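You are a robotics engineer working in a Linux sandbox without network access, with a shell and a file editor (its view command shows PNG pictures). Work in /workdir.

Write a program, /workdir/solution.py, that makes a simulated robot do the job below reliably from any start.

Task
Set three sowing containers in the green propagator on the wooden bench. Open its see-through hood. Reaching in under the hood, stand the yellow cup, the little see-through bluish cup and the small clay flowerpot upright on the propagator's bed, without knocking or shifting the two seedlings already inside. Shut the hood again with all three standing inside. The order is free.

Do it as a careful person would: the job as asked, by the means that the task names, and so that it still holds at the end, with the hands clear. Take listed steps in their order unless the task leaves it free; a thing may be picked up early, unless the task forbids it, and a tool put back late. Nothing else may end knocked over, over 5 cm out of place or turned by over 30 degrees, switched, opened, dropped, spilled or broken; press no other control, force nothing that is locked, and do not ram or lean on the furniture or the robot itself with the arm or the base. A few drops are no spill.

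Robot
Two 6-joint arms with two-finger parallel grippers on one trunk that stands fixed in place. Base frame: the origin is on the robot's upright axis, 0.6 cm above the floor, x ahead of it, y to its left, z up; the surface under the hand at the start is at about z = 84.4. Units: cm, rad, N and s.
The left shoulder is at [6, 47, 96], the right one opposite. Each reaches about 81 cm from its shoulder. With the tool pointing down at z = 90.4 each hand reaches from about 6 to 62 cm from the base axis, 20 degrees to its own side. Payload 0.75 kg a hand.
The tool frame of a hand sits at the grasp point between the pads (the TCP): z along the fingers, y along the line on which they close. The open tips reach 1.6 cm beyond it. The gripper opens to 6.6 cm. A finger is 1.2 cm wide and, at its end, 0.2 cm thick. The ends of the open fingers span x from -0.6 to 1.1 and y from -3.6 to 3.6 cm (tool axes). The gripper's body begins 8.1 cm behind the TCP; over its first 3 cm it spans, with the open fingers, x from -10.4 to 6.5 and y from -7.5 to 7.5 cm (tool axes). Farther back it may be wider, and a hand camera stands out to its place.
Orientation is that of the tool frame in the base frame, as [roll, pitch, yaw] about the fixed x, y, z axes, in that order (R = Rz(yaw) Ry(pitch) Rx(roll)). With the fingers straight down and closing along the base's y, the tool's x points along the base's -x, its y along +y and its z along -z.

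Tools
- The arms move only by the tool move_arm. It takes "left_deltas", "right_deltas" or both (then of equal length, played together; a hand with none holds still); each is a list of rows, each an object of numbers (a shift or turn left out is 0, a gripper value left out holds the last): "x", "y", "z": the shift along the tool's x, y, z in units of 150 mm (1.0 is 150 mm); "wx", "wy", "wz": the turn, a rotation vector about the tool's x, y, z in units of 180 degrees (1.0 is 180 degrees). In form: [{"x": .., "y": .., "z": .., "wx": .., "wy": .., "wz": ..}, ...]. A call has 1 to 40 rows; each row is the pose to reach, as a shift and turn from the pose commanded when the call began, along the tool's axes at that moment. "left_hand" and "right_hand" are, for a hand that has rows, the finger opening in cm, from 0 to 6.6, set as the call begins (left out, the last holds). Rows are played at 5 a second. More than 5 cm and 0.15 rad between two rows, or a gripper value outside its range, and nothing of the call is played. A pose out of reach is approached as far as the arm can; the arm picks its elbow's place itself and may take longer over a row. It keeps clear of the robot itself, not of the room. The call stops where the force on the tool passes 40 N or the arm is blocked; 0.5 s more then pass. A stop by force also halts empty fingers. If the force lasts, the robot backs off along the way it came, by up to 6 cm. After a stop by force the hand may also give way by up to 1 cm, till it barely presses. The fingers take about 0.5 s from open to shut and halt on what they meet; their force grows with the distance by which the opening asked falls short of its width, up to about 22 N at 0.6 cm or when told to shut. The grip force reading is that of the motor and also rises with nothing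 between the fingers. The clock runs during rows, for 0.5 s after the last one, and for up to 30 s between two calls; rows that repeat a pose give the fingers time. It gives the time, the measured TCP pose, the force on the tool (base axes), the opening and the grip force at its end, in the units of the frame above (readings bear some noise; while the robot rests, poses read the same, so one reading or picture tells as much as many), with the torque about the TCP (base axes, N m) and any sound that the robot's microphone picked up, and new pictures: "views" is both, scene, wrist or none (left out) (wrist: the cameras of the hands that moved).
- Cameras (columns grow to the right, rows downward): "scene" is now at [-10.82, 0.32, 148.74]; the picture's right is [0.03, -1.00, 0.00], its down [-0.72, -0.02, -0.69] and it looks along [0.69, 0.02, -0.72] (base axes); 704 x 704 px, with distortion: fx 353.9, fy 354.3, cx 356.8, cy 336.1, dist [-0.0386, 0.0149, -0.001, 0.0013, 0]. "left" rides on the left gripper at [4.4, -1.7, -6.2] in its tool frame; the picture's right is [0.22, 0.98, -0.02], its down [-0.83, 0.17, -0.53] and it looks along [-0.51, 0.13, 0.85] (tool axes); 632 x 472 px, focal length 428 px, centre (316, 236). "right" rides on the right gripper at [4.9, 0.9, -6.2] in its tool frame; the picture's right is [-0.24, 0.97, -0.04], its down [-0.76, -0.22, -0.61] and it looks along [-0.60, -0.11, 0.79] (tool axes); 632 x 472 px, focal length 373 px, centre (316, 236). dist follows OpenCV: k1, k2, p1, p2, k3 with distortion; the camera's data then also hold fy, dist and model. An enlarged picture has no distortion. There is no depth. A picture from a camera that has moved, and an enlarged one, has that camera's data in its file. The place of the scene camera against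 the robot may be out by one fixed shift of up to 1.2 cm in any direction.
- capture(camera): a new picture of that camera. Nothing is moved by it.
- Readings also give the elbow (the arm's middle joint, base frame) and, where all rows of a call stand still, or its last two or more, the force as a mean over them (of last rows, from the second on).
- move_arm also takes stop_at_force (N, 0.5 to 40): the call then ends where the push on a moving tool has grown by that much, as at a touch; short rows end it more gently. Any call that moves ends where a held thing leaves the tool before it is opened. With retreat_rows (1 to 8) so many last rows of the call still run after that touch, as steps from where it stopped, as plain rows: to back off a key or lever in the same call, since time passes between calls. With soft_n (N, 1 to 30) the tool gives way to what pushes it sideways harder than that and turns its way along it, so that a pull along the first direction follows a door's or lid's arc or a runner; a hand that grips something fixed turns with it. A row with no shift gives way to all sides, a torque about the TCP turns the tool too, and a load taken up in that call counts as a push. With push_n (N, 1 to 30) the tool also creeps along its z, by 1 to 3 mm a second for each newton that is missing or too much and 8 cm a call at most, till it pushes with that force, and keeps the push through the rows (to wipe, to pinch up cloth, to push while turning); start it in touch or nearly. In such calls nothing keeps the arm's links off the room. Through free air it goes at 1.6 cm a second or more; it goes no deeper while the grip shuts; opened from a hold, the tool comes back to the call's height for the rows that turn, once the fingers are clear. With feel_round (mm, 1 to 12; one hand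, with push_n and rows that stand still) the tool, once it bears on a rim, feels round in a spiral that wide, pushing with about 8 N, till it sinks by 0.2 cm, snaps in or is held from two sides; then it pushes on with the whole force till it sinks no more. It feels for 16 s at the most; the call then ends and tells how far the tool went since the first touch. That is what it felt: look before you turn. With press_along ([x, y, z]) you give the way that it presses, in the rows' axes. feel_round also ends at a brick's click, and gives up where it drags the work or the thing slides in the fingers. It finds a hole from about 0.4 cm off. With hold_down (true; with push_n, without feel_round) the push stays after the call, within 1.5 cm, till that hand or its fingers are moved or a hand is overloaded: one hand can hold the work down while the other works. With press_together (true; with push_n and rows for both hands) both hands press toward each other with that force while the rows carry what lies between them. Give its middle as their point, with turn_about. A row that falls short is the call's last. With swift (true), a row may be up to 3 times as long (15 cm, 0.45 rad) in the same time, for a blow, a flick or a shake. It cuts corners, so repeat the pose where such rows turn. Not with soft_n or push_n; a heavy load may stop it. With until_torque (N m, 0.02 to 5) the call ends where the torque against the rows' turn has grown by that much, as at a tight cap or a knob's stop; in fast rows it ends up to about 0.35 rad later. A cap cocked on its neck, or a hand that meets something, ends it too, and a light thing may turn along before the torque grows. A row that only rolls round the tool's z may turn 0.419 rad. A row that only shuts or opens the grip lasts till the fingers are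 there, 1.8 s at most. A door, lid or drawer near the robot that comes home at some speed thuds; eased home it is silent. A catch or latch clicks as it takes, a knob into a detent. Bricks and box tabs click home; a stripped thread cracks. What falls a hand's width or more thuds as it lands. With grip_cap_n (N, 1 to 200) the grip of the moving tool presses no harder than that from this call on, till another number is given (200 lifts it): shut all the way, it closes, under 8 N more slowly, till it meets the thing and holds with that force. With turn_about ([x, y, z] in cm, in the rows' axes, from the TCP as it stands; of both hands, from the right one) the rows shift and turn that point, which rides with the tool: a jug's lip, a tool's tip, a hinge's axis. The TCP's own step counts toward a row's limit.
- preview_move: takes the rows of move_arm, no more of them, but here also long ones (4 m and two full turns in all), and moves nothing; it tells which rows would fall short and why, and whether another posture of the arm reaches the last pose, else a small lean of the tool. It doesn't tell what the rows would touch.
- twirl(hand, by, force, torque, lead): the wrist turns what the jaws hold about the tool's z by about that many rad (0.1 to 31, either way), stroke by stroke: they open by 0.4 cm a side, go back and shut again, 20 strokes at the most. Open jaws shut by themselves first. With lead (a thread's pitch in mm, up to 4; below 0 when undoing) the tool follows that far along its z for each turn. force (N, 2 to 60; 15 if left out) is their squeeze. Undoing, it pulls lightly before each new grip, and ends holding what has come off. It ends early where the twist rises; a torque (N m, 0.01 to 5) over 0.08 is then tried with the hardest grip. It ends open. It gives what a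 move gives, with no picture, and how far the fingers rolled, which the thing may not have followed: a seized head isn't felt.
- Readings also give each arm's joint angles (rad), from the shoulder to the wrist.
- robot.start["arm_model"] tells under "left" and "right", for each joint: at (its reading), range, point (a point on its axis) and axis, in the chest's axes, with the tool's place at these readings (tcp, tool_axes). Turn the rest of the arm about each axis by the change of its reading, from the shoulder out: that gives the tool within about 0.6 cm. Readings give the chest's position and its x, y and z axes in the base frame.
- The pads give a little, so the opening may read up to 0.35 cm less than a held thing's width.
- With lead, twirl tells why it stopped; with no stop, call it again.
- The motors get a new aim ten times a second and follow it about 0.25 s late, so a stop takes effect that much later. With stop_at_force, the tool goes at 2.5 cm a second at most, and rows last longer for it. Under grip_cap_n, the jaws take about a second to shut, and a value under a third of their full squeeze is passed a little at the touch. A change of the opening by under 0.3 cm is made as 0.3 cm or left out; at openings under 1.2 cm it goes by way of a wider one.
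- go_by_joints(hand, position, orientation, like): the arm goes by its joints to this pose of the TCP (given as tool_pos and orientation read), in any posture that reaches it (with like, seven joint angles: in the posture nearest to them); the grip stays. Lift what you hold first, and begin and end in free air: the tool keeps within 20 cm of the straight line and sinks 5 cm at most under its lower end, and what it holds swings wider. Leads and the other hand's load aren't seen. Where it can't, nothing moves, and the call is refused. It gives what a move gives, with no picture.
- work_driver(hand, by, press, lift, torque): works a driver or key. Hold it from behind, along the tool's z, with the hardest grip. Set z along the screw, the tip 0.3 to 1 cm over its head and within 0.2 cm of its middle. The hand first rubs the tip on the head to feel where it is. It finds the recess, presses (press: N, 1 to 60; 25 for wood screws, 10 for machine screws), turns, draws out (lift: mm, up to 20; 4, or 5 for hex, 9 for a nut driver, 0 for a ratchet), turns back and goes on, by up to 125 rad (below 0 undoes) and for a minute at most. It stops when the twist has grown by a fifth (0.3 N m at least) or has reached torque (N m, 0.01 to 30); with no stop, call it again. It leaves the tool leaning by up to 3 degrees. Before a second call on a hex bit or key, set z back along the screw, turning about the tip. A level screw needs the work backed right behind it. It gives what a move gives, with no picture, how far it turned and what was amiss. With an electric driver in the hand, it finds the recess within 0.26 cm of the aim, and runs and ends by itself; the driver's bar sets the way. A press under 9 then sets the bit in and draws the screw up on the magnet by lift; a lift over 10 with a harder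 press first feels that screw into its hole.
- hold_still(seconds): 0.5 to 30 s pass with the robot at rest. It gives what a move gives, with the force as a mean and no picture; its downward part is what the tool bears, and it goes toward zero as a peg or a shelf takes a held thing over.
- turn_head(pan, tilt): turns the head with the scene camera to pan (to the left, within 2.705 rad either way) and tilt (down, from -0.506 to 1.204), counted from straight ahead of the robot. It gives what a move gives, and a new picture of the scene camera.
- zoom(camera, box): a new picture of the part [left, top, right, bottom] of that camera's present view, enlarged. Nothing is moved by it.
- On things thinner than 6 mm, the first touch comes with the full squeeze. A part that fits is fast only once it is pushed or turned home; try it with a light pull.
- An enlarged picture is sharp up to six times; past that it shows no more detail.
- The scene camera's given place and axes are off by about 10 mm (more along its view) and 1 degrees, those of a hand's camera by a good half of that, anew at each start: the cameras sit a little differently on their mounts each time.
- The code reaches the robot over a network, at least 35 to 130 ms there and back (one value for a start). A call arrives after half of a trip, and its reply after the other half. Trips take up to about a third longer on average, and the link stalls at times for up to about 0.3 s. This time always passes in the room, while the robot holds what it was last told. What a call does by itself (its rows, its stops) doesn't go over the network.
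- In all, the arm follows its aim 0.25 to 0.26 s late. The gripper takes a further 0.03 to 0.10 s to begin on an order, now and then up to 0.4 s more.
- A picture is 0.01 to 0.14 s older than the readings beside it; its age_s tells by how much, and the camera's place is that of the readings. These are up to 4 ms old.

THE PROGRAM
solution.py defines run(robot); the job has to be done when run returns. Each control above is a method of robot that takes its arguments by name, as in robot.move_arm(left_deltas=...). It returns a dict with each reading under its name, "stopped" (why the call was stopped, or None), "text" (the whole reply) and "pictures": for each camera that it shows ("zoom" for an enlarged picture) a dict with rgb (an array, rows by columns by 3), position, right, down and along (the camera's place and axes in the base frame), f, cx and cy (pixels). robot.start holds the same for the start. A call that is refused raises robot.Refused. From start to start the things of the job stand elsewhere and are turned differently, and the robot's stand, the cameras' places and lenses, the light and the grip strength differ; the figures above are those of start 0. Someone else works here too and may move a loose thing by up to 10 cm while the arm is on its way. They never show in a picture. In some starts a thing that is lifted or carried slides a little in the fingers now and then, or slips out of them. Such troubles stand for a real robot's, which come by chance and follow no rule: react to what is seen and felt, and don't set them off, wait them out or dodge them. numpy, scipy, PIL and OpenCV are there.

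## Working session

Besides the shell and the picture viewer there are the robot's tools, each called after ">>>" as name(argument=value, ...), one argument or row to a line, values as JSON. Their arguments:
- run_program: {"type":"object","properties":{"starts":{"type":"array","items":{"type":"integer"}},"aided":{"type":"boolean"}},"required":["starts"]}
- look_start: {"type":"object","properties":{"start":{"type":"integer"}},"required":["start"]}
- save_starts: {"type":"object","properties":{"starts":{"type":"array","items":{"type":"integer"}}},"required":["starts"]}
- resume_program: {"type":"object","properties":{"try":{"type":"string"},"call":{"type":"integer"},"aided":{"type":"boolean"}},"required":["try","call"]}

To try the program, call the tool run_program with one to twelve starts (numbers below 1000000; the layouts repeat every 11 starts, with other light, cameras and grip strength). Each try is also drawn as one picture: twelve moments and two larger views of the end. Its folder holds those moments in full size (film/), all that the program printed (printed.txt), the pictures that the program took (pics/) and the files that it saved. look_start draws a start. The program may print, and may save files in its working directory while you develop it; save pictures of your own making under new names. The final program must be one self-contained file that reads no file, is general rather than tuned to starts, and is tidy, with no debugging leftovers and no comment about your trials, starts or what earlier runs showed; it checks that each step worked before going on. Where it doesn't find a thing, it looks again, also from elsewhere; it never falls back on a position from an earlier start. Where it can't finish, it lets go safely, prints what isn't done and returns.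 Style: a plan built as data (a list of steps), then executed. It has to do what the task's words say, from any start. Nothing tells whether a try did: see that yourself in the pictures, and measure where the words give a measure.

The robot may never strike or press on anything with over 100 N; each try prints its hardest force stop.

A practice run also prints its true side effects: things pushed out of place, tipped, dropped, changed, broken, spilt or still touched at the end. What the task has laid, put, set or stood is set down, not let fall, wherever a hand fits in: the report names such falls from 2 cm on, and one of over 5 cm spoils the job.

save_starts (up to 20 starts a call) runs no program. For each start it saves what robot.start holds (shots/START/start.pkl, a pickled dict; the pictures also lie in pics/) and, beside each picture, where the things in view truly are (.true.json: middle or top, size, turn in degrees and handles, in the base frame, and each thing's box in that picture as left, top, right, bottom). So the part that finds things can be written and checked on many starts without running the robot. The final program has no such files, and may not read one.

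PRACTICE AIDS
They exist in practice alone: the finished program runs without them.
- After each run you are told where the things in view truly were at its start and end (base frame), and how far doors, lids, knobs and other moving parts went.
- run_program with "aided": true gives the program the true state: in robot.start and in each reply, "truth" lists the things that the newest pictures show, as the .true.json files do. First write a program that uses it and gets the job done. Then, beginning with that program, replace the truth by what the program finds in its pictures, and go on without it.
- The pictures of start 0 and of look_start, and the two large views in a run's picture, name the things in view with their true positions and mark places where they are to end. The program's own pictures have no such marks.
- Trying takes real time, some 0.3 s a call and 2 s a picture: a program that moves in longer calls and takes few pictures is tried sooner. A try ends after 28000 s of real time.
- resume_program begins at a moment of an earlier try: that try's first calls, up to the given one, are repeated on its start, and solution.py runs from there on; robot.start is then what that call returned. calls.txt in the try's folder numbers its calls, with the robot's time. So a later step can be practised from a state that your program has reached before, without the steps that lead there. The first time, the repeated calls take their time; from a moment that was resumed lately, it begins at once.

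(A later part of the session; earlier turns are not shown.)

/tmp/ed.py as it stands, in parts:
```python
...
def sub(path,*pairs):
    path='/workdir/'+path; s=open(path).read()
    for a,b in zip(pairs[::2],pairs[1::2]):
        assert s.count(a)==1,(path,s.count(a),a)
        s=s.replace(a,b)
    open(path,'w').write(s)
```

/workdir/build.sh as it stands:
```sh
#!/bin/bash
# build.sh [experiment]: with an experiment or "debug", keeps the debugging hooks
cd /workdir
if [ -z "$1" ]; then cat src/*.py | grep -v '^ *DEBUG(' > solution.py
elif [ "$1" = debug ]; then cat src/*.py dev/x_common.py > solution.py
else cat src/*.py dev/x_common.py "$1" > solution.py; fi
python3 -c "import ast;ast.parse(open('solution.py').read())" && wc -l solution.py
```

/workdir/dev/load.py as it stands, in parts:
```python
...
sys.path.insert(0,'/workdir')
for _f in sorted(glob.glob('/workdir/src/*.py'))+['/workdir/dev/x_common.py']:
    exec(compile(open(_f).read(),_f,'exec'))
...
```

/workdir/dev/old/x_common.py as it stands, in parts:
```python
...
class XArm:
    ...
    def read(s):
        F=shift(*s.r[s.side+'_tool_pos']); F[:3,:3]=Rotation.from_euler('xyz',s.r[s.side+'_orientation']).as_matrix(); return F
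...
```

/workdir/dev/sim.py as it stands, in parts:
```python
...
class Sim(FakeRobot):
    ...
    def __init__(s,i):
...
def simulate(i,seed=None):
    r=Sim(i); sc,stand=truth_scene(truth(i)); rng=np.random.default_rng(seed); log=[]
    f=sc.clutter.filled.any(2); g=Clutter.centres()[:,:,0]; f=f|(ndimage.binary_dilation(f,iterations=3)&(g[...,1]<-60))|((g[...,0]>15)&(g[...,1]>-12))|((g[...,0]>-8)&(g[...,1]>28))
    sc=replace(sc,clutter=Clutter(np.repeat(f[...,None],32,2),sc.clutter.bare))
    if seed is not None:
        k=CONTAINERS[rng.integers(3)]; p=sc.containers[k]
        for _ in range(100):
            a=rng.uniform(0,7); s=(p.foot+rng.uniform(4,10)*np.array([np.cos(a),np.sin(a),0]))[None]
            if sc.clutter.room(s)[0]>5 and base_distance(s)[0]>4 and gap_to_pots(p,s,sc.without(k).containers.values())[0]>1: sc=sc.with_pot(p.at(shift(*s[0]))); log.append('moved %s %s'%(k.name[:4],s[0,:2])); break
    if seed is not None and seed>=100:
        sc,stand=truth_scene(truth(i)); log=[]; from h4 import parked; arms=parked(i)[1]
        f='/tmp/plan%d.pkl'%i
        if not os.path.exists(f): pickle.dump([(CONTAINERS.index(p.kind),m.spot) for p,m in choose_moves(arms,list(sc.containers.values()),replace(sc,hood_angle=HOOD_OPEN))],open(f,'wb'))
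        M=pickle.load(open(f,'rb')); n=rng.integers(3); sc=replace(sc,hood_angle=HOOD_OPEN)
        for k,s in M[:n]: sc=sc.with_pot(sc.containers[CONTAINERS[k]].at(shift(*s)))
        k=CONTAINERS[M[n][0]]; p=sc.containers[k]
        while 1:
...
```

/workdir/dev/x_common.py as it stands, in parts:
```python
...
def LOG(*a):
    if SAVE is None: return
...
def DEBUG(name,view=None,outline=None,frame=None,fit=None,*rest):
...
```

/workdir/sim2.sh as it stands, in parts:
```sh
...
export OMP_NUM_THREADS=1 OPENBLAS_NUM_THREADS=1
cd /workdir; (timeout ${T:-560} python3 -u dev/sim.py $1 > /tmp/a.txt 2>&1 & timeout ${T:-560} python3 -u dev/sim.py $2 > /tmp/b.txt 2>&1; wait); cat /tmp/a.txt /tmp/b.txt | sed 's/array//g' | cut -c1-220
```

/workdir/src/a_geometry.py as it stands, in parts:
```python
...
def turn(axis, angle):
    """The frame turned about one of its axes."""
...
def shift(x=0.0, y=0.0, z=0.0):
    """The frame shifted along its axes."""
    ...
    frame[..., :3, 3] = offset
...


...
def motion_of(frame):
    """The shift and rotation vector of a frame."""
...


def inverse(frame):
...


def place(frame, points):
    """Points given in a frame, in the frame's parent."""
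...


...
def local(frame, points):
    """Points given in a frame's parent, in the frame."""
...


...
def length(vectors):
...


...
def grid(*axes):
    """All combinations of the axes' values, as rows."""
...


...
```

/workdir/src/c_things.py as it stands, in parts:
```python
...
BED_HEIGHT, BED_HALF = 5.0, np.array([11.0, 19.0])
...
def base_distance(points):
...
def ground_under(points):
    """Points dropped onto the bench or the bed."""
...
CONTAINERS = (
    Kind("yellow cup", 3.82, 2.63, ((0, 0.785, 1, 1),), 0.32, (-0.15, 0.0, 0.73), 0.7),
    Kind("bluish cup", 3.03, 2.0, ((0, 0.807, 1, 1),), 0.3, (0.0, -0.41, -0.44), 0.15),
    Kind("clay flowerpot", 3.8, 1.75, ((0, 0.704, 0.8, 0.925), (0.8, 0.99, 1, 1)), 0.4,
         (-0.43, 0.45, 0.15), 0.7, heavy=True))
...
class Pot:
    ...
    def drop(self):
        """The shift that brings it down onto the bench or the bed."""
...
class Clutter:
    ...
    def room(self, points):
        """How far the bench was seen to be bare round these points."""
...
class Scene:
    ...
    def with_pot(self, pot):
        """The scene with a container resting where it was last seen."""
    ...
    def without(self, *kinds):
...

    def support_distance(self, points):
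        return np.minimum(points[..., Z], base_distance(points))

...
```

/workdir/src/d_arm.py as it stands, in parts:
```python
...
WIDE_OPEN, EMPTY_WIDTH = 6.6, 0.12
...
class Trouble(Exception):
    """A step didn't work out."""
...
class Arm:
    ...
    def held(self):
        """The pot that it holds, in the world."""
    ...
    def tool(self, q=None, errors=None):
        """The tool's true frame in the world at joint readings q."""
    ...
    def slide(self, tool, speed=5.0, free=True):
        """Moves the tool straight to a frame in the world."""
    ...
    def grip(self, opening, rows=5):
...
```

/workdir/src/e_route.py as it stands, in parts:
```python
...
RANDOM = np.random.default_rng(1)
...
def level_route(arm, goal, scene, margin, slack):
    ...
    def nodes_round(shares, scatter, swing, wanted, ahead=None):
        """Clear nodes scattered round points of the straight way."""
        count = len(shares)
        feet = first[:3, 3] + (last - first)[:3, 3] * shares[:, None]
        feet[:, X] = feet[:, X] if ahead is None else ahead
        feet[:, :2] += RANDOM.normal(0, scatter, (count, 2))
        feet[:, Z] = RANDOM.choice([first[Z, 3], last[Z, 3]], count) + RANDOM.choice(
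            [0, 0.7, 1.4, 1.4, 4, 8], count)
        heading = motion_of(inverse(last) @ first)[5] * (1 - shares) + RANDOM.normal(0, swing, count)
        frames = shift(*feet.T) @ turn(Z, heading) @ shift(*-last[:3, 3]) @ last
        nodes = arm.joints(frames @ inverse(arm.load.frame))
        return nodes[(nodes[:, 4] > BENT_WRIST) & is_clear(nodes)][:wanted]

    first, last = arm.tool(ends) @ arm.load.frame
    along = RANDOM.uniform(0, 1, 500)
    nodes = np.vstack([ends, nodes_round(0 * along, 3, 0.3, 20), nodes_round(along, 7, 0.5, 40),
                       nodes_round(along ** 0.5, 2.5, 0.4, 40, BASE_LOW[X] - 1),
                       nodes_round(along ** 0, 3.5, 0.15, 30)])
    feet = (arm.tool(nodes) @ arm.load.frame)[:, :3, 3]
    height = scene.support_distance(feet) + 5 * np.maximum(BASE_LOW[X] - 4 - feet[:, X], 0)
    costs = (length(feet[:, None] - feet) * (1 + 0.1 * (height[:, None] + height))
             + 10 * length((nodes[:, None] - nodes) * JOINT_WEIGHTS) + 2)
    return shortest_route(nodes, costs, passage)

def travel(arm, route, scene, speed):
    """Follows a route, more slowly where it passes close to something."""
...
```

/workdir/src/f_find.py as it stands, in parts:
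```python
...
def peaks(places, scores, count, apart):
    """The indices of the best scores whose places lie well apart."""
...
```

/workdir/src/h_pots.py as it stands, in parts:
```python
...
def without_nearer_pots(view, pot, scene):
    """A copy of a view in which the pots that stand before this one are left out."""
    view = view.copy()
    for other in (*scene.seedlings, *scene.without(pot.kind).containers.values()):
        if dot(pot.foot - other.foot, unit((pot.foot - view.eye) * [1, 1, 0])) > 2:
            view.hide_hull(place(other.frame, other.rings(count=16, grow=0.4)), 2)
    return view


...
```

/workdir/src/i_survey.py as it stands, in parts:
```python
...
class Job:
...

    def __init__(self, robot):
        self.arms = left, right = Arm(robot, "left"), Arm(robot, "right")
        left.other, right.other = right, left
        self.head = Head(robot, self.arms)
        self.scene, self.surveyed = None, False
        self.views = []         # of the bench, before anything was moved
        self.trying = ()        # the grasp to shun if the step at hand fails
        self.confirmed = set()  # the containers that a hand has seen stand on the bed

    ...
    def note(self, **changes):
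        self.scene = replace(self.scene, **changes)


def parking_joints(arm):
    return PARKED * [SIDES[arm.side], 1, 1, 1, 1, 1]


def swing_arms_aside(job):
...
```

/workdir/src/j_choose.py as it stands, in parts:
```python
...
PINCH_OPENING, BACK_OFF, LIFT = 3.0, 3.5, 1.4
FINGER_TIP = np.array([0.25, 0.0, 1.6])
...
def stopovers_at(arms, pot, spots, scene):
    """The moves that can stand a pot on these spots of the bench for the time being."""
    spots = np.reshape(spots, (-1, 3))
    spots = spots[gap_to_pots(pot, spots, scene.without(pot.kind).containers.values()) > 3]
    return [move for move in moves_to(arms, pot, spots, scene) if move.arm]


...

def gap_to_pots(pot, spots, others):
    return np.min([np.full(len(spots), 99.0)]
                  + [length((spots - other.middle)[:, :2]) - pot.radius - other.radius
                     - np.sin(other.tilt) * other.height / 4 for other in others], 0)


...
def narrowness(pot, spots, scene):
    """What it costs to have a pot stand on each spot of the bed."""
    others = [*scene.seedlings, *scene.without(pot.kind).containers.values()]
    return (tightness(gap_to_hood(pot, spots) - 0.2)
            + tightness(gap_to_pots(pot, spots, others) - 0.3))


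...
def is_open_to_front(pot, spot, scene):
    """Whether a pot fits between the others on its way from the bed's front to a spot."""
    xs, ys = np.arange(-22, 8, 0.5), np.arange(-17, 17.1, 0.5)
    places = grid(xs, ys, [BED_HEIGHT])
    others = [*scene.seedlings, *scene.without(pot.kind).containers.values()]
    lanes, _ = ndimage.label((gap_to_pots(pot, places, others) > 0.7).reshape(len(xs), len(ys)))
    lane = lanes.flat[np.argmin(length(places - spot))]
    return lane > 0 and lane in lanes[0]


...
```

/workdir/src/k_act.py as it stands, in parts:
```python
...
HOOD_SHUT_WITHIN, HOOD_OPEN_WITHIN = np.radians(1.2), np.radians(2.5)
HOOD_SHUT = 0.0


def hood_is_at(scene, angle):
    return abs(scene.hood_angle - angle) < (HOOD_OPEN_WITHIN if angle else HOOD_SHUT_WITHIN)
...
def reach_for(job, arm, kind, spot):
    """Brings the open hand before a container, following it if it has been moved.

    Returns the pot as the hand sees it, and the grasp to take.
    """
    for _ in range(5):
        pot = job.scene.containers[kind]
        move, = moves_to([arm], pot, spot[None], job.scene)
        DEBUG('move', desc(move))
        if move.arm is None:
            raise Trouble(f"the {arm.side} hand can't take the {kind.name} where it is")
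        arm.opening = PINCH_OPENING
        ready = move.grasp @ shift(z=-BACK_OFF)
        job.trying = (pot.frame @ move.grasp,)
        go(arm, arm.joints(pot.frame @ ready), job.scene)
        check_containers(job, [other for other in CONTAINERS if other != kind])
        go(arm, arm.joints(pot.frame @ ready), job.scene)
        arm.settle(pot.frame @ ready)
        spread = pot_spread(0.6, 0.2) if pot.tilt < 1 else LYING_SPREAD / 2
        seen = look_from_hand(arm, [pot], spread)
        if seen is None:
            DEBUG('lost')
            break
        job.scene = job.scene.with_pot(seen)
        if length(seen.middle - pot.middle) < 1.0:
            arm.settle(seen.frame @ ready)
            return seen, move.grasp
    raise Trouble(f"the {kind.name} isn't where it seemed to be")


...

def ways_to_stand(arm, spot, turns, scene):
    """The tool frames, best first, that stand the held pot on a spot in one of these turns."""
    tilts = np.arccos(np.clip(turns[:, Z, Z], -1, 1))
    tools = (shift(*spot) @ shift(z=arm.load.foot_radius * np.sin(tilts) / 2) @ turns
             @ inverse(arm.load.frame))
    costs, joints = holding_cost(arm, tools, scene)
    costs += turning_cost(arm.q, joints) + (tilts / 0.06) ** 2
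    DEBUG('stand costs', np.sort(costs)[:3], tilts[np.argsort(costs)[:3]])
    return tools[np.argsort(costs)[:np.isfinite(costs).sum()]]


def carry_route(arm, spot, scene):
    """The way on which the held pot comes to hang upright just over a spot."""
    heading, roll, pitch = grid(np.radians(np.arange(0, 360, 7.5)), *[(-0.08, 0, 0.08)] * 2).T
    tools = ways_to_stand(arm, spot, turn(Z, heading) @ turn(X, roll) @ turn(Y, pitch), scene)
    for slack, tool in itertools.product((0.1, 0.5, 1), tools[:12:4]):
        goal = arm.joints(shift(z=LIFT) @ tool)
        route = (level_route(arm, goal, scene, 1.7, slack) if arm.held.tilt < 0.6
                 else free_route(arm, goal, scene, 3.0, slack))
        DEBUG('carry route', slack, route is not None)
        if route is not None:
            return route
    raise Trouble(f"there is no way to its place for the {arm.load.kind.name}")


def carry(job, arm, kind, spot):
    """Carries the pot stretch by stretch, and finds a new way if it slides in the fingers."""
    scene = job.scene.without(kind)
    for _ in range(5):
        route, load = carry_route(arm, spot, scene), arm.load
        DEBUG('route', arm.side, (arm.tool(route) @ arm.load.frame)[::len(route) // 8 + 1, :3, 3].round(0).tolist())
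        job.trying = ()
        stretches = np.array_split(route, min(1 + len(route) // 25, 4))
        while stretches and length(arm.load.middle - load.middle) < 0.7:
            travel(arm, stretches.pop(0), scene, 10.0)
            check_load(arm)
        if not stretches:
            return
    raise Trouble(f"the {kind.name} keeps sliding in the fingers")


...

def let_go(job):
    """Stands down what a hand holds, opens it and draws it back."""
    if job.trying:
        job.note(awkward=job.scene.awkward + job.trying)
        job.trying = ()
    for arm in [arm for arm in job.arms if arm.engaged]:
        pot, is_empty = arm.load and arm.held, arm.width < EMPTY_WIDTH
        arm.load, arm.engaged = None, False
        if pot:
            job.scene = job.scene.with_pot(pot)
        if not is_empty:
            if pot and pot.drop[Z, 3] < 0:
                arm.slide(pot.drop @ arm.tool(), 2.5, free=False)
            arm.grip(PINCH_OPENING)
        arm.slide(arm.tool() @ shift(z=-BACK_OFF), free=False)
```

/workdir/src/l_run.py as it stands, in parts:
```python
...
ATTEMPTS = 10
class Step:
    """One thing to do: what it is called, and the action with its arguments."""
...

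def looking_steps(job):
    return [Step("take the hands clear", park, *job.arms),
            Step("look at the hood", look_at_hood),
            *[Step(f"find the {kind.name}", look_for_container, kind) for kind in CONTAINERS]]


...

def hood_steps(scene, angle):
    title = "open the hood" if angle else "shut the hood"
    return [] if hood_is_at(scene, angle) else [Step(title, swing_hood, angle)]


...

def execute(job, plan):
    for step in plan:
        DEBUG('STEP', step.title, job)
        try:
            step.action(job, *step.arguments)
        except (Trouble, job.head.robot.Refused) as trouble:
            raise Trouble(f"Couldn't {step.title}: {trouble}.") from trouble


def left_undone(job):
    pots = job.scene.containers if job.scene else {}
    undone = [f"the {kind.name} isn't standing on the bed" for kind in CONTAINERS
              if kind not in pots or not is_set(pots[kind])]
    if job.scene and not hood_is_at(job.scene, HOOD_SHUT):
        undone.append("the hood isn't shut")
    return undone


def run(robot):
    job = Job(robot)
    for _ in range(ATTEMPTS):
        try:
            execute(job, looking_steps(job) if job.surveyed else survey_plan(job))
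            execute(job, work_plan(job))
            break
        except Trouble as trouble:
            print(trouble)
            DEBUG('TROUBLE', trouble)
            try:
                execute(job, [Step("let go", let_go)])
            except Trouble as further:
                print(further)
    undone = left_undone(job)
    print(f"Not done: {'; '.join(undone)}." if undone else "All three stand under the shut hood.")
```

```bash
cd /workdir; cat > /tmp/e2.py <<'E'
import sys; sys.path.insert(0,'/workdir/dev')
from ed import sub
sub('src/e_route.py','''        feet[:, Z] = RANDOM.choice([first[Z, 3], last[Z, 3]], count) + RANDOM.choice(
            [0, 0.7, 1.4, 1.4, 4, 8], count)
        heading = motion_of(inverse(last) @ first)[5] * (1 - shares) + RANDOM.normal(0, swing, count)
''','''        feet[:, Z] = RANDOM.choice([first[Z, 3], last[Z, 3]], count) + RANDOM.choice(rises, count)
        heading = RANDOM.normal(motion_of(inverse(last) @ first)[5] * (1 - shares), swing)
''','''    along = RANDOM.uniform(0, 1, 500)
''','''    along, rises = RANDOM.uniform(0, 1, 500), [0, 0.7, 1.4, 1.4, 1 + 5 * slack, 1 + 9 * slack]
''')
sub('src/k_act.py','''def carry_route(arm, spot, scene):
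    """The way on which the held pot comes to hang upright just over a spot."""
    heading, roll, pitch = grid(np.radians(np.arange(0, 360, 7.5)), *[(-0.08, 0, 0.08)] * 2).T
    tools = ways_to_stand(arm, spot, turn(Z, heading) @ turn(X, roll) @ turn(Y, pitch), scene)
''','''def nearest_rest(arm, scene):
    """The nearest spot of the bench or the bed on which the held pot can be stood, or None."""
    pot, scene = arm.held, scene.without(arm.load.kind)
    spots = ground_under(pot.foot + grid(*[np.arange(-20, 20.1)] * 2, [0]))
    on_bed = (np.abs(spots[:, :2]) + pot.foot_radius < BED_HALF - 0.5).all(1)
    on_bench = np.minimum(base_distance(spots), scene.clutter.room(spots)) > pot.radius + 1
    spots = spots[(on_bed | on_bench) & (gap_to_pots(pot, spots, scene) > 1.2)]
    for index in peaks(spots, -length(spots - pot.foot), min(len(spots), 20), 2.5):
        if len(ways_to_stand(arm, spots[index], UPRIGHT_TURNS, scene, 8.0)):
            return spots[index]
    return None


def carry_route(arm, spot, scene):
    """The way on which the held pot comes to hang upright just over a spot."""
    tools = ways_to_stand(arm, spot, UPRIGHT_TURNS, scene)
''','def ways_to_stand(arm, spot, turns, scene):','def ways_to_stand(arm, spot, turns, scene, worst=np.inf):',
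"[:np.isfinite(costs).sum()]]","[:(costs < worst).sum()]]",
'''HOOD_SHUT = 0.0
''','''HOOD_SHUT = 0.0
UPRIGHT_TURNS = np.array([turn(Z, heading) @ turn(X, roll) @ turn(Y, pitch) for heading, roll, pitch
                          in grid(np.radians(np.arange(0, 360, 7.5)), *[(-0.08, 0, 0.08)] * 2)])
''',
'''def carry(job, arm, kind, spot):
''','''def is_slipping_out(arm):
    """Whether the held pot has slid so far that only the fingertips still have its rim."""
    was, now = (arm.load.height - local(frame, FINGER_TIP)[Z]
                for frame in (arm.taken, arm.load.frame))
    return now < min(was - 0.65, 0.5)


def carry(job, arm, kind, spot):
''','''    for _ in range(5):
        route, load = carry_route(arm, spot, scene), arm.load
''','''    for _ in range(5):
        rest = nearest_rest(arm, scene) if is_slipping_out(arm) else None
        if rest is not None and length(rest - arm.held.foot) < length(spot - arm.held.foot) - 6:
            raise Trouble(f"the {kind.name} has slid to the fingertips")
        route, load = carry_route(arm, spot, scene), arm.load
''','length(arm.load.middle - load.middle) < 0.7:','length(arm.load.middle - load.middle) < 0.6:')
sub('src/j_choose.py','''def gap_to_pots(pot, spots, others):
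''','''def gap_to_pots(pot, spots, scene):
    """How near the seedlings and the other containers are to the pot on each spot."""
''','''for other in others], 0)''','''for other in scene.others(pot)], 0)''',
'gap_to_pots(pot, spots, scene.without(pot.kind).containers.values()) > 3','gap_to_pots(pot, spots, scene) > 3',
'''    others = [*scene.seedlings, *scene.without(pot.kind).containers.values()]
    return (tightness''','''    return (tightness''','gap_to_pots(pot, spots, others) - 0.3','gap_to_pots(pot, spots, scene) - 0.3',
'''    others = [*scene.seedlings, *scene.without(pot.kind).containers.values()]
    lanes''','    lanes','gap_to_pots(pot, places, others)','gap_to_pots(pot, places, scene)')
sub('src/c_things.py','''    def support_distance(self''','''    def others(self, pot):
        return [*self.seedlings, *self.without(pot.kind).containers.values()]

    def support_distance(self''')
sub('src/h_pots.py','for other in (*scene.seedlings, *scene.without(pot.kind).containers.values()):','for other in scene.others(pot):')
sub('dev/sim.py','gap_to_pots(p,s,sc.without(k).containers.values())','gap_to_pots(p,s,sc)')
s=open('/workdir/src/l_run.py').read()
a=s.index('def looking_steps'); b=s.index('def hood_steps')
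s=s[:a]+'''def looking_plan(job):
    """How to find out how things stand, and what is left of getting to know the bench."""
    plan = []
    if not job.scene:
        plan += [Step("swing the arms aside", swing_arms_aside),
                 Step("find the propagator", locate_propagator)]
    if not (job.scene and job.scene.seedlings):
        plan += [Step("calibrate the arms and find the seedlings", calibrate_arms)]
    plan += [Step("take the hands clear", park, *job.arms), Step("look at the hood", look_at_hood)]
    plan += [Step(f"find the {kind.name}", look_for_container, kind) for kind in CONTAINERS]
    if not job.surveyed:
        plan += [Step("look round the containers", look_round_containers)]
    return plan


'''+s[b:]
a=s.index('def execute'); b=s.index('def left_undone')
s=s[:a]+'''def unloading_plan(job):
    """How to stand a pot that is still in a hand on the nearest free place."""
    plan = []
    for arm in job.arms:
        spot = nearest_rest(arm, job.scene) if arm.load and arm.width > EMPTY_WIDTH else None
        if spot is not None:
            plan += [Step("carry it to the nearest free place", carry, arm, arm.load.kind, spot),
                     Step("stand it there", set_down, arm, arm.load.kind, spot)]
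    return plan


def releasing_plan(job):
    plan = [Step("let go", let_go, arm) for arm in job.arms if arm.engaged]
    return plan + ([Step("take the hands clear", park, *job.arms)] if job.scene else [])


def execute(job, planner):
    """Builds a plan and carries it out step by step; tells whether every step worked."""
    title = "plan the next steps"
    try:
        for step in planner(job):
            title = step.title
            DEBUG('STEP', step.title, job)
            step.action(job, *step.arguments)
        return True
    except (Trouble, job.robot.Refused, ValueError, cv2.error) as trouble:
        print(f"Couldn't {title}: {trouble}.")
        DEBUG('TROUBLE', f"Couldn't {title}: {trouble}.", '' if isinstance(trouble, Trouble) else __import__('traceback').format_exc())
        job.shun_grasp()
        return False


'''+s[b:]
a=s.index('    for _ in range(ATTEMPTS)'); b=s.index('    undone = left_undone(job)')
s=s[:a]+'''    for _ in range(ATTEMPTS):
        if execute(job, looking_plan) and execute(job, work_plan):
            break
        execute(job, unloading_plan)
        execute(job, releasing_plan)
'''+s[b:]
open('/workdir/src/l_run.py','w').write(s)
s=open('/workdir/src/k_act.py').read()
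a=s.index('def let_go')
s=s[:a]+'''def let_go(job, arm):
    """Lowers what a hand holds onto whatever is under it, opens the hand and draws it back."""
    pot, is_empty = arm.load and arm.held, arm.width < EMPTY_WIDTH
    arm.load, arm.engaged = None, False
    if pot:
        job.scene = job.scene.with_pot(pot)
    if not is_empty:
        if pot and pot.drop[Z, 3] < 0:
            arm.slide(pot.drop @ arm.tool(), 2.5, free=False)
        arm.grip(PINCH_OPENING)
    arm.slide(arm.tool() @ shift(z=-BACK_OFF), free=False)


'''
open('/workdir/src/k_act.py','w').write(s)
sub('src/i_survey.py','''    def __init__(self, robot):
        self.arms =''','''    def __init__(self, robot):
        self.robot = robot
        self.arms =''','''        self.scene = replace(self.scene, **changes)
''','''        self.scene = replace(self.scene, **changes)

    def shun_grasp(self):
        if self.trying:
            self.note(awkward=self.scene.awkward + self.trying)
        self.trying = ()
''')
E
python3 /tmp/e2.py; grep -n "gap_to_pots" dev/*.py | cut -c1-80; ./sim2.sh "0 3:7 6" "1 7 8:3"
```

```text
dev/sim.py:26:            if sc.clutter.room(s)[0]>5 and base_distance(s)[0]>4 a
== 0 None robot 426 cpu 90 elbow [0.96, 1.03, 1.08, 1.12] All three stand under the shut hood.
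== 3 7 robot 141 cpu 114 elbow [0.85, 0.92, 1.3] Not done: the yellow cup isn't standing on the bed; the bluish cup isn't standing on the bed; the clay flowerpot isn't standing on the bed; the hood isn't shut.
     moved clay [ 28.93 -27.09]
     Couldn't plan the next steps: the clay flowerpot can't be brought to a free place on the bed.
     TROUBLE Couldn't plan the next steps: the clay flowerpot can't be brought to a free place on the bed. 
     Couldn't plan the next steps: the clay flowerpot can't be brought to a free place on the bed.
     TROUBLE Couldn't plan the next steps: the clay flowerpot can't be brought to a free place on the bed. 
     Couldn't plan the next steps: the clay flowerpot can't be brought to a free place on the bed.
     TROUBLE Couldn't plan the next steps: the clay flowerpot can't be brought to a free place on the bed. 
== 6 None robot 375 cpu 62 elbow [0.67, 0.86, 1.05, 1.2] All three stand under the shut hood.
== 1 None robot 329 cpu 109 elbow [0.99, 1.33, 1.48, 1.55] All three stand under the shut hood.
== 7 None robot 362 cpu 77 elbow [0.99, 1.01, 1.02, 1.08] All three stand under the shut hood.
== 8 3 robot 320 cpu 62 elbow [0.85, 0.95, 1.26, 1.29] All three stand under the shut hood.
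```

```bash
cd /workdir; cat > dev/x_drop.py <<'E'
ATTEMPTS=12
_dropped=set(); _carry=carry; _rng=np.random.default_rng()
def carry(job,arm,kind,spot):
    if kind in _dropped or spot[Z]==0: return _carry(job,arm,kind,spot)
    _dropped.add(kind); scene=job.scene.without(kind); route=carry_route(arm,spot,scene); job.trying=()
    feet=(arm.tool(route)@arm.load.frame)[:,:3,3]; h=feet[:,Z]-ground_under(feet)[:,Z]
    n=_rng.choice(np.flatnonzero(h>4))
    travel(arm,route[:n+1],scene,10.); LOG('  !! DROP',kind.name,feet[n],'->',feet[n]+[0,0,9])
    arm.opening=2.; travel(arm,route[n:n+4],scene,10.); arm.grip(0.)
    raise Trouble('dropped on purpose')
E
./build.sh dev/x_drop.py
```

```text
2387 solution.py
```

>>> run_program(
  starts=[24,25,29,30],
  aided=true,
)

```text
start 24: the program ran to its end; ended at 854 s after 363 calls; force stops 0; side effects: none; picture: runs/021_start24/film.png
truly, at the start (base frame, cm): propagator hood middle [40.8, 11.2, 100.2], turned to -0.0 degrees (shut 0.0, open 48.0); dosing cup middle [27.2, -13.6, 88.3], turned 140.0 degrees; propagator bed top [40.9, 11.2, 90.2], turned -91.0 degrees; yellow drinking cup middle [41.7, -37.4, 90.4], turned -98.0 degrees; small clay flowerpot middle [41.2, -24.0, 88.6], turned -26.0 degrees; basil seedling middle [46.6, 13.3, 93.4], turned -19.0 degrees; mint seedling middle [33.9, 13.7, 93.4], turned -106.0 degrees; sprayer vent button middle [35.3, -73.1, 106.9], slid to -0.0 (shut 0.0, open 0.5); sprayer plunger middle [40.4, -73.2, 112.3], slid to -0.0 (shut 0.0, open 10.0); pressure sprayer middle [39.6, -74.2, 96.9], turned -91.0 degrees; propagator switch middle [26.4, 25.5, 87.5], turned to -0.0 degrees (shut 0.0, open 40.0)
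truly, at the end (base frame, cm): propagator hood middle [40.8, 11.2, 100.2], turned to -0.0 degrees (shut 0.0, open 48.0); dosing cup middle [34.0, -4.1, 93.3], turned 149.0 degrees; propagator bed top [40.9, 11.2, 90.2], turned -91.0 degrees; yellow drinking cup middle [36.3, 4.0, 95.4], turned -29.0 degrees; small clay flowerpot middle [36.7, 24.4, 93.6], turned -175.0 degrees; basil seedling middle [46.6, 13.3, 93.4], turned -19.0 degrees; mint seedling middle [33.9, 13.7, 93.4], turned -106.0 degrees; sprayer vent button middle [35.3, -73.1, 106.9], slid to -0.0 (shut 0.0, open 0.5); bean seed tub middle [34.8, -100.7, 90.2], turned -91.0 degrees; sprayer plunger middle [40.4, -73.2, 112.3], slid to -0.0 (shut 0.0, open 10.0)
truly, parts that move: propagator hood turns from 0 (shut) to 48 (open) degrees: -0 at the start, -0 to 46 on the way, -0 at the end; sprayer vent button slides from 0 (shut) to 5 (open) mm: -0 at the start, -0 to -0 on the way, -0 at the end; sprayer plunger slides from 0 (shut) to 100 (open) mm: -0 at the start, -0 to -0 on the way, -0 at the end; propagator switch turns from 0 (shut) to 40 (open) degrees: -0 at the start, -0 to -0 on the way, -0 at the end; sprayer thumb button slides from 0 (shut) to 5 (open) mm: -0 at the start, -0 to -0 on the way, -0 at the end; label drawer slides from 0 (shut) to 288 (open) mm: 0 at the start, 0 to 0 on the way, 0 at the end; polisher brush wheel turns from 0 (shut) to 360 (open) degrees: 0 at the start, 0 to 0 on the way, 0 at the end; seed drawer slides from 0 (shut) to 288 (open) mm: 0 at the start, 0 to 0 on the way, 0 at the end
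Couldn't carry it to the bed: dropped on purpose.
Couldn't carry it to the bed: dropped on purpose.
Couldn't carry it to the bed: dropped on purpose.
Couldn't stand it there: the clay flowerpot doesn't stand where it was set down.
All three stand under the shut hood.

start 25: the program ran to its end; ended at 914 s after 352 calls; force stops 0; side effects: drinking cup tipped; small pot1 broken; small pot1 was dropped, not set down; drinking cup was dropped, not set down; small clay flowerpot was let fall 6087 cm into its place; picture: runs/021_start25/film.png
truly, at the start (base frame, cm): propagator hood middle [53.7, 53.4, 101.4], turned to 9.4 degrees (shut 0.0, open 48.0); dosing cup middle [48.7, 29.8, 87.3], turned 108.0 degrees; propagator bed top [52.2, 53.6, 89.4], turned -96.0 degrees; yellow drinking cup middle [64.5, 17.4, 89.3], turned -166.0 degrees; small clay flowerpot middle [71.0, 28.8, 87.6], turned 165.0 degrees; basil seedling middle [52.0, 64.5, 92.5], turned 71.0 degrees; mint seedling middle [53.7, 53.2, 92.5], turned -11.0 degrees; bean seed tub middle [36.2, -57.4, 89.4], turned -96.0 degrees; propagator switch middle [39.0, 69.1, 86.7], turned to -0.0 degrees (shut 0.0, open 40.0); limewash pot middle [28.2, -75.6, 87.4], turned -96.0 degrees; pressure sprayer middle [60.5, -28.8, 96.1], turned -96.0 degrees; flour scoop middle [55.7, -63.5, 86.4], turned -96.0 degrees
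truly, at the end (base frame, cm): propagator hood middle [62.8, 52.4, 106.0], turned to 47.4 degrees (shut 0.0, open 48.0); dosing cup middle [51.5, 29.6, 87.3], turned 111.0 degrees; propagator bed top [52.2, 53.6, 89.4], turned -96.0 degrees; yellow drinking cup middle [39.3, 13.2, 87.7], turned 75.0 degrees; basil seedling middle [52.0, 64.5, 92.5], turned 71.0 degrees; mint seedling middle [53.7, 53.2, 92.5], turned -11.0 degrees
truly, parts that move: propagator hood turns from 0 (shut) to 48 (open) degrees: 9.4 at the start, 9.4 to 47.4 on the way, 47.4 at the end; propagator switch turns from 0 (shut) to 40 (open) degrees: -0 at the start, -0 to -0 on the way, -0 at the end; seed drawer slides from 0 (shut) to 288 (open) mm: 0 at the start, 0 to 0 on the way, 0 at the end; label drawer slides from 0 (shut) to 288 (open) mm: 0 at the start, 0 to 0 on the way, 0 at the end; sprayer vent button slides from 0 (shut) to 5 (open) mm: -0 at the start, -0 to -0 on the way, -0 at the end; sprayer plunger slides from 0 (shut) to 100 (open) mm: -0 at the start, -0 to -0 on the way, -0 at the end; polisher brush wheel turns from 0 (shut) to 360 (open) degrees: 0 at the start, 0 to 0 on the way, 0 at the end; pot drawer slides from 0 (shut) to 288 (open) mm: 0 at the start, 0 to 0 on the way, 0 at the end
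Couldn't carry it to the bed: dropped on purpose.
Couldn't plan the next steps: the yellow cup can't be brought to a free place on the bed.
Couldn't plan the next steps: the yellow cup can't be brought to a free place on the bed.
Couldn't plan the next steps: the yellow cup can't be brought to a free place on the bed.
Couldn't plan the next steps: the yellow cup can't be brought to a free place on the bed.
Couldn't plan the next steps: the yellow cup can't be brought to a free place on the bed.
Couldn't carry it to the bed: dropped on purpose.
Couldn't find the clay flowerpot: the clay flowerpot is nowhere to be seen.
Couldn't find the clay flowerpot: the clay flowerpot is nowhere to be seen.
Couldn't find the clay flowerpot: the clay flowerpot is nowhere to be seen.
Couldn't find the clay flowerpot: the clay flowerpot is nowhere to be seen.
Couldn't find the clay flowerpot: the clay flowerpot is nowhere to be seen.
Not done: the yellow cup isn't standing on the bed; the bluish cup isn't standing on the bed; the clay flowerpot isn't standing on the bed; the hood isn't shut.

start 29: the program ran to its end; ended at 1125 s after 481 calls; force stops 0; side effects: drinking cup tipped; drinking cup was dropped, not set down; picture: runs/021_start29/film.png
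truly, at the start (base frame, cm): propagator hood middle [50.7, 10.4, 100.9], turned to -0.0 degrees (shut 0.0, open 48.0); dosing cup middle [34.7, -15.5, 88.9], turned 46.0 degrees; yellow drinking cup middle [30.0, -47.2, 90.8], turned 122.0 degrees; small clay flowerpot middle [52.1, -23.0, 89.4], turned 68.0 degrees; basil seedling middle [53.5, 21.3, 94.0], turned -174.0 degrees; mint seedling middle [52.0, 7.3, 94.0], turned 4.0 degrees; sprayer plunger middle [42.2, -78.3, 113.0], slid to -0.0 (shut 0.0, open 10.0); propagator switch middle [37.7, 25.9, 88.3], turned to -0.0 degrees (shut 0.0, open 40.0); pressure sprayer middle [41.4, -79.2, 97.7], turned -96.0 degrees
truly, at the end (base frame, cm): propagator hood middle [61.3, 9.2, 107.6], turned to 46.8 degrees (shut 0.0, open 48.0); dosing cup middle [46.3, 25.5, 93.9], turned 90.0 degrees; propagator bed top [50.9, 10.4, 90.9], turned -96.0 degrees; small clay flowerpot middle [52.1, -23.0, 89.4], turned 68.0 degrees; basil seedling middle [53.5, 21.3, 94.0], turned -174.0 degrees; mint seedling middle [52.0, 7.3, 94.0], turned 4.0 degrees
truly, parts that move: propagator hood turns from 0 (shut) to 48 (open) degrees: -0 at the start, -0 to 46.8 on the way, 46.8 at the end; sprayer plunger slides from 0 (shut) to 100 (open) mm: -0 at the start, -0 to -0 on the way, -0 at the end; propagator switch turns from 0 (shut) to 40 (open) degrees: -0 at the start, -0 to -0 on the way, -0 at the end; sprayer vent button slides from 0 (shut) to 5 (open) mm: -0 at the start, -0 to -0 on the way, -0 at the end; sprayer thumb button slides from 0 (shut) to 5 (open) mm: -0 at the start, -0 to -0 on the way, -0 at the end; seed drawer slides from 0 (shut) to 288 (open) mm: 0 at the start, 0 to 0 on the way, 0 at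 the end; label drawer slides from 0 (shut) to 288 (open) mm: 0 at the start, 0 to 0 on the way, 0 at the end; polisher brush wheel turns from 0 (shut) to 360 (open) degrees: 0 at the start, 0 to 0 on the way, 0 at the end
Couldn't carry it to the bed: dropped on purpose.
Couldn't pick up the yellow cup: the yellow cup isn't where it seemed to be.
Couldn't carry it to the bed: dropped on purpose.
Couldn't find the yellow cup: the yellow cup is nowhere to be seen.
Couldn't find the yellow cup: the yellow cup is nowhere to be seen.
Couldn't find the yellow cup: the yellow cup is nowhere to be seen.
Couldn't find the yellow cup: the yellow cup is nowhere to be seen.
Couldn't find the yellow cup: the yellow cup is nowhere to be seen.
Couldn't find the yellow cup: the yellow cup is nowhere to be seen.
Couldn't find the yellow cup: the yellow cup is nowhere to be seen.
Couldn't find the yellow cup: the yellow cup is nowhere to be seen.
Couldn't find the yellow cup: the yellow cup is nowhere to be seen.
Not done: the yellow cup isn't standing on the bed; the clay flowerpot isn't standing on the bed; the hood isn't shut.

start 30: the program ran to its end; ended at 1254 s after 482 calls; force stops 0; side effects: drinking cup tipped; drinking cup was dropped, not set down; picture: runs/021_start30/film.png
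truly, at the start (base frame, cm): propagator hood middle [52.2, 21.2, 101.1], turned to 9.4 degrees (shut 0.0, open 48.0); dosing cup middle [43.0, -7.2, 87.1], turned -173.0 degrees; propagator bed top [50.8, 21.3, 89.0], turned -93.0 degrees; yellow drinking cup middle [35.0, -19.3, 89.1], turned 151.0 degrees; small clay flowerpot middle [55.3, -15.7, 87.3], turned -31.0 degrees; basil seedling middle [44.7, 28.4, 92.3], turned -143.0 degrees; mint seedling middle [58.0, 16.4, 92.3], turned -35.0 degrees; sprayer vent button middle [42.4, -54.4, 105.7], slid to -0.0 (shut 0.0, open 0.5); sprayer plunger middle [47.5, -54.7, 111.1], slid to -0.0 (shut 0.0, open 10.0); pressure sprayer middle [46.7, -55.6, 95.8], turned -93.0 degrees; propagator switch middle [36.8, 36.1, 86.4], turned to -0.0 degrees (shut 0.0, open 40.0)
truly, at the end (base frame, cm): propagator hood middle [61.3, 20.7, 105.7], turned to 47.0 degrees (shut 0.0, open 48.0); dosing cup middle [43.0, -7.2, 87.1], turned -173.0 degrees; propagator bed top [50.8, 21.3, 89.0], turned -93.0 degrees; small clay flowerpot middle [55.3, -15.7, 87.3], turned -31.0 degrees; basil seedling middle [44.7, 28.4, 92.3], turned -143.0 degrees; mint seedling middle [58.0, 16.4, 92.3], turned -35.0 degrees
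truly, parts that move: propagator hood turns from 0 (shut) to 48 (open) degrees: 9.4 at the start, 9.4 to 47 on the way, 47 at the end; sprayer vent button slides from 0 (shut) to 5 (open) mm: -0 at the start, -0 to -0 on the way, -0 at the end; sprayer plunger slides from 0 (shut) to 100 (open) mm: -0 at the start, -0 to -0 on the way, -0 at the end; propagator switch turns from 0 (shut) to 40 (open) degrees: -0 at the start, -0 to -0 on the way, -0 at the end; label drawer slides from 0 (shut) to 288 (open) mm: 0 at the start, 0 to 0 on the way, -0 at the end; seed drawer slides from 0 (shut) to 288 (open) mm: 0 at the start, 0 to 0 on the way, 0 at the end; sprayer thumb button slides from 0 (shut) to 5 (open) mm: -0 at the start, -0 to -0 on the way, -0 at the end; polisher brush wheel turns from 0 (shut) to 360 (open) degrees: 0 at the start, 0 to 0 on the way, 0 at the end
Couldn't carry it to the bed: dropped on purpose.
Couldn't find the yellow cup: the yellow cup is nowhere to be seen.
Couldn't find the yellow cup: the yellow cup is nowhere to be seen.
Couldn't find the yellow cup: the yellow cup is nowhere to be seen.
Couldn't find the yellow cup: the yellow cup is nowhere to be seen.
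Couldn't find the yellow cup: the yellow cup is nowhere to be seen.
Couldn't find the yellow cup: the yellow cup is nowhere to be seen.
Couldn't find the yellow cup: the yellow cup is nowhere to be seen.
Couldn't find the yellow cup: the yellow cup is nowhere to be seen.
Couldn't find the yellow cup: the yellow cup is nowhere to be seen.
Couldn't find the yellow cup: the yellow cup is nowhere to be seen.
Couldn't find the yellow cup: the yellow cup is nowhere to be seen.
Not done: the yellow cup isn't standing on the bed; the bluish cup isn't standing on the bed; the clay flowerpot isn't standing on the bed; the hood isn't shut.
```

```bash
cd /workdir
for s in 24 25 29 30; do echo == $s; grep -E "DROP|!! call|# route|TROUBLE|# move" runs/021_start$s/debug.txt | sed 's/tools.*//; s/  */ /g; s/\.0,/,/g; s/\.0\]/]/g; s/, /,/g' | awk '!/!! call/ || 1' | uniq | python3 -c "
import sys,re
for l in sys.stdin:
    if '!! call' in l:
        a,b=[[float(x) for x in s.split()] for s in re.findall(r'\[(.*?)\]',l)[:2]]
        if sum((x-y)**2 for x,y in zip(a,b))<1.5: continue
    print(l.rstrip()[:150])"; done
```

```text
== 24
 # move r 3.8 [ -5.8 -14.4] lean 33 flip 1
 !! DROP bluish cup [-13.07 -23.65 7.54] -> [-13.07 -23.65 16.54]
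 # TROUBLE Couldn't carry it to the bed: dropped on purpose.
 # move r 2.5 [ -6.6 -15.6] lean 33 flip 1
 # route right [[-15,-32,2],[-14,-29,4],[-13,-27,6],[-12,-24,8],[-11,-22,8],[-9,-19,7],[-7,-16,7]]
 # move r 7.4 [-4.2 -7.2] lean 49 flip 0
 !! DROP yellow cup [ -8.66 -38.1 5.21] -> [ -8.66 -38.1 14.21]
 # TROUBLE Couldn't carry it to the bed: dropped on purpose.
 # move r 8.5 [-4.2 -7.2] lean 49 flip 0
 # route right [[-4,-43,4],[-4,-47,5],[-1,-51,11],[3,-42,20],[1,-31,33],[-9,-18,41],[-22,-4,32],[-14,-6,10]]
 # move r 0.9 [-14. -29.] lean 33 flip 1
 # route right [[1,-34,1],[-1,-34,2],[-3,-34,2],[-5,-33,2],[-7,-32,2],[-10,-31,2],[-12,-30,2]]
 # move l 5.2 [-5. 13.2] lean 41 flip 1
 !! DROP clay flowerpot [-14.16 -27.07 5.28] -> [-14.16 -27.07 14.28]
 # TROUBLE Couldn't carry it to the bed: dropped on purpose.
 # move r 2.0 [-14. -29.] lean 41 flip 0
 # route right [[-10,-28,4],[-10,-27,10],[-11,-26,9],[-12,-26,7],[-12,-27,5],[-13,-27,4],[-13,-28,3],[-14,-29,2]]
 # move l 4.7 [-5. 13.2] lean 41 flip 1
 # route left [[-14,-30,2],[-17,-28,7],[-17,-21,8],[-17,-14,8],[-16,-6,7],[-16,2,7],[-15,9,8],[-7,12,7]]
 # route left [[-18,-9,7],[-17,-5,7],[-16,-1,8],[-16,4,8],[-15,8,8],[-15,12,8],[-11,12,7],[-6,13,7]]
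 !! call 310 move_arm small clay flowerpot moved [-3.98 15.81 9.3 ] -> [-2.11 17.34 8.4 ] 0
 # TROUBLE Couldn't stand it there: the clay flowerpot doesn't stand where it was set down.
 # move l 5.9 [-4.2 13.2] lean 49 flip 1
 # route left [[-2,19,5],[-2,17,6],[-3,16,6],[-4,15,6],[-4,13,7]]
== 25
 # move l 4.6 [ -5. -14.4] lean 41 flip 1
 !! DROP yellow cup [-12.2 -28.58 6.94] -> [-12.2 -28.58 15.94]
 !! call 85 move_arm dosing cup moved [ -0.91 -24.01 2.9 ] -> [ 1.9 -23.91 2.9 ] 0
 # TROUBLE Couldn't carry it to the bed: dropped on purpose.
 !! call 87 move_arm yellow drinking cup moved [ -8.22 -40.08 3.3 ] -> [ -8.47 -41.52 3.3 ] 85
 # TROUBLE Couldn't plan the next steps: the yellow cup can't be brought to a free place on the bed.
 # move l 17.0 [-14. -29.] lean 58 flip 1
 # route left [[21,-22,2],[22,-29,3],[20,-32,3],[14,-33,3],[8,-33,3],[1,-33,3],[-6,-33,3],[-11,-31,2]]
 # move l 2.0 [-5.8 -4.8] lean 33 flip 1
 !! DROP clay flowerpot [-14.45 -21.32 7.86] -> [-14.45 -21.32 16.86]
 # TROUBLE Couldn't carry it to the bed: dropped on purpose.
 # TROUBLE Couldn't find the clay flowerpot: the clay flowerpot is nowhere to be seen.
== 29
 # move l 6.5 [-6.6 14.4] lean 41 flip 1
 !! DROP bluish cup [-12.38 -25.95 7.17] -> [-12.38 -25.95 16.17]
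 # TROUBLE Couldn't carry it to the bed: dropped on purpose.
 # move l 7.0 [-6.6 14.4] lean 49 flip 1
 # route left [[-12,-27,2],[-14,-26,8],[-14,-20,8],[-11,-14,8],[-10,-8,7],[-9,-0,7],[-8,7,7],[-7,14,6]]
 # route left [[-9,-3,7],[-9,-0,7],[-9,3,7],[-8,5,7],[-8,7,7],[-7,10,7],[-7,13,7]]
 # move r 1.0 [-14. -29.] lean 33 flip 1
 # route right [[-15,-60,2],[-14,-54,2],[-14,-49,3],[-14,-45,3],[-14,-41,2],[-14,-37,2],[-14,-33,2],[-14,-29,1]]
 # route right [[-13,-49,2],[-12,-45,2],[-12,-42,2],[-12,-39,2],[-13,-36,2],[-13,-33,2],[-14,-30,1]]
 # move l 4.9 [-5. 3.6] lean 49 flip 1
 !! call 163 move_arm yellow drinking cup moved [-13.81 -28.87 4.9 ] -> [-13.95 -35.02 4.9 ] 0
 # TROUBLE Couldn't pick up the yellow cup: the yellow cup isn't where it seemed to be.
 # move r 0.6 [-14. -29.] lean 33 flip 1
 # route right [[-14,-35,1],[-14,-34,1],[-14,-33,1],[-14,-32,1],[-14,-31,1],[-14,-30,1]]
 # move l 5.3 [-5. 3.6] lean 49 flip 0
 !! DROP yellow cup [-14.81 -14.17 7.31] -> [-14.81 -14.17 16.31]
 # TROUBLE Couldn't carry it to the bed: dropped on purpose.
 !! call 232 move_arm yellow drinking cup moved [-26.34 28.51 -81.7 ] -> [-64.67 31.35 -81.7 ] 85
 !! call 233 move_arm yellow drinking cup moved [-64.67 31.35 -81.7 ] -> [-80.71 -32.58 -81.7 ] 85
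 # TROUBLE Couldn't find the yellow cup: the yellow cup is nowhere to be seen.
== 30
 # move l 8.4 [-4.2 -3.6] lean 49 flip 1
 !! DROP yellow cup [-15.49 -22.74 8.42] -> [-15.49 -22.74 17.42]
 # TROUBLE Couldn't carry it to the bed: dropped on purpose.
 !! call 89 move_arm yellow drinking cup moved [-42.35 -80.3 -81.5 ] -> [-44.35 -80.32 -81.5 ] 85
 # TROUBLE Couldn't find the yellow cup: the yellow cup is nowhere to be seen.
```

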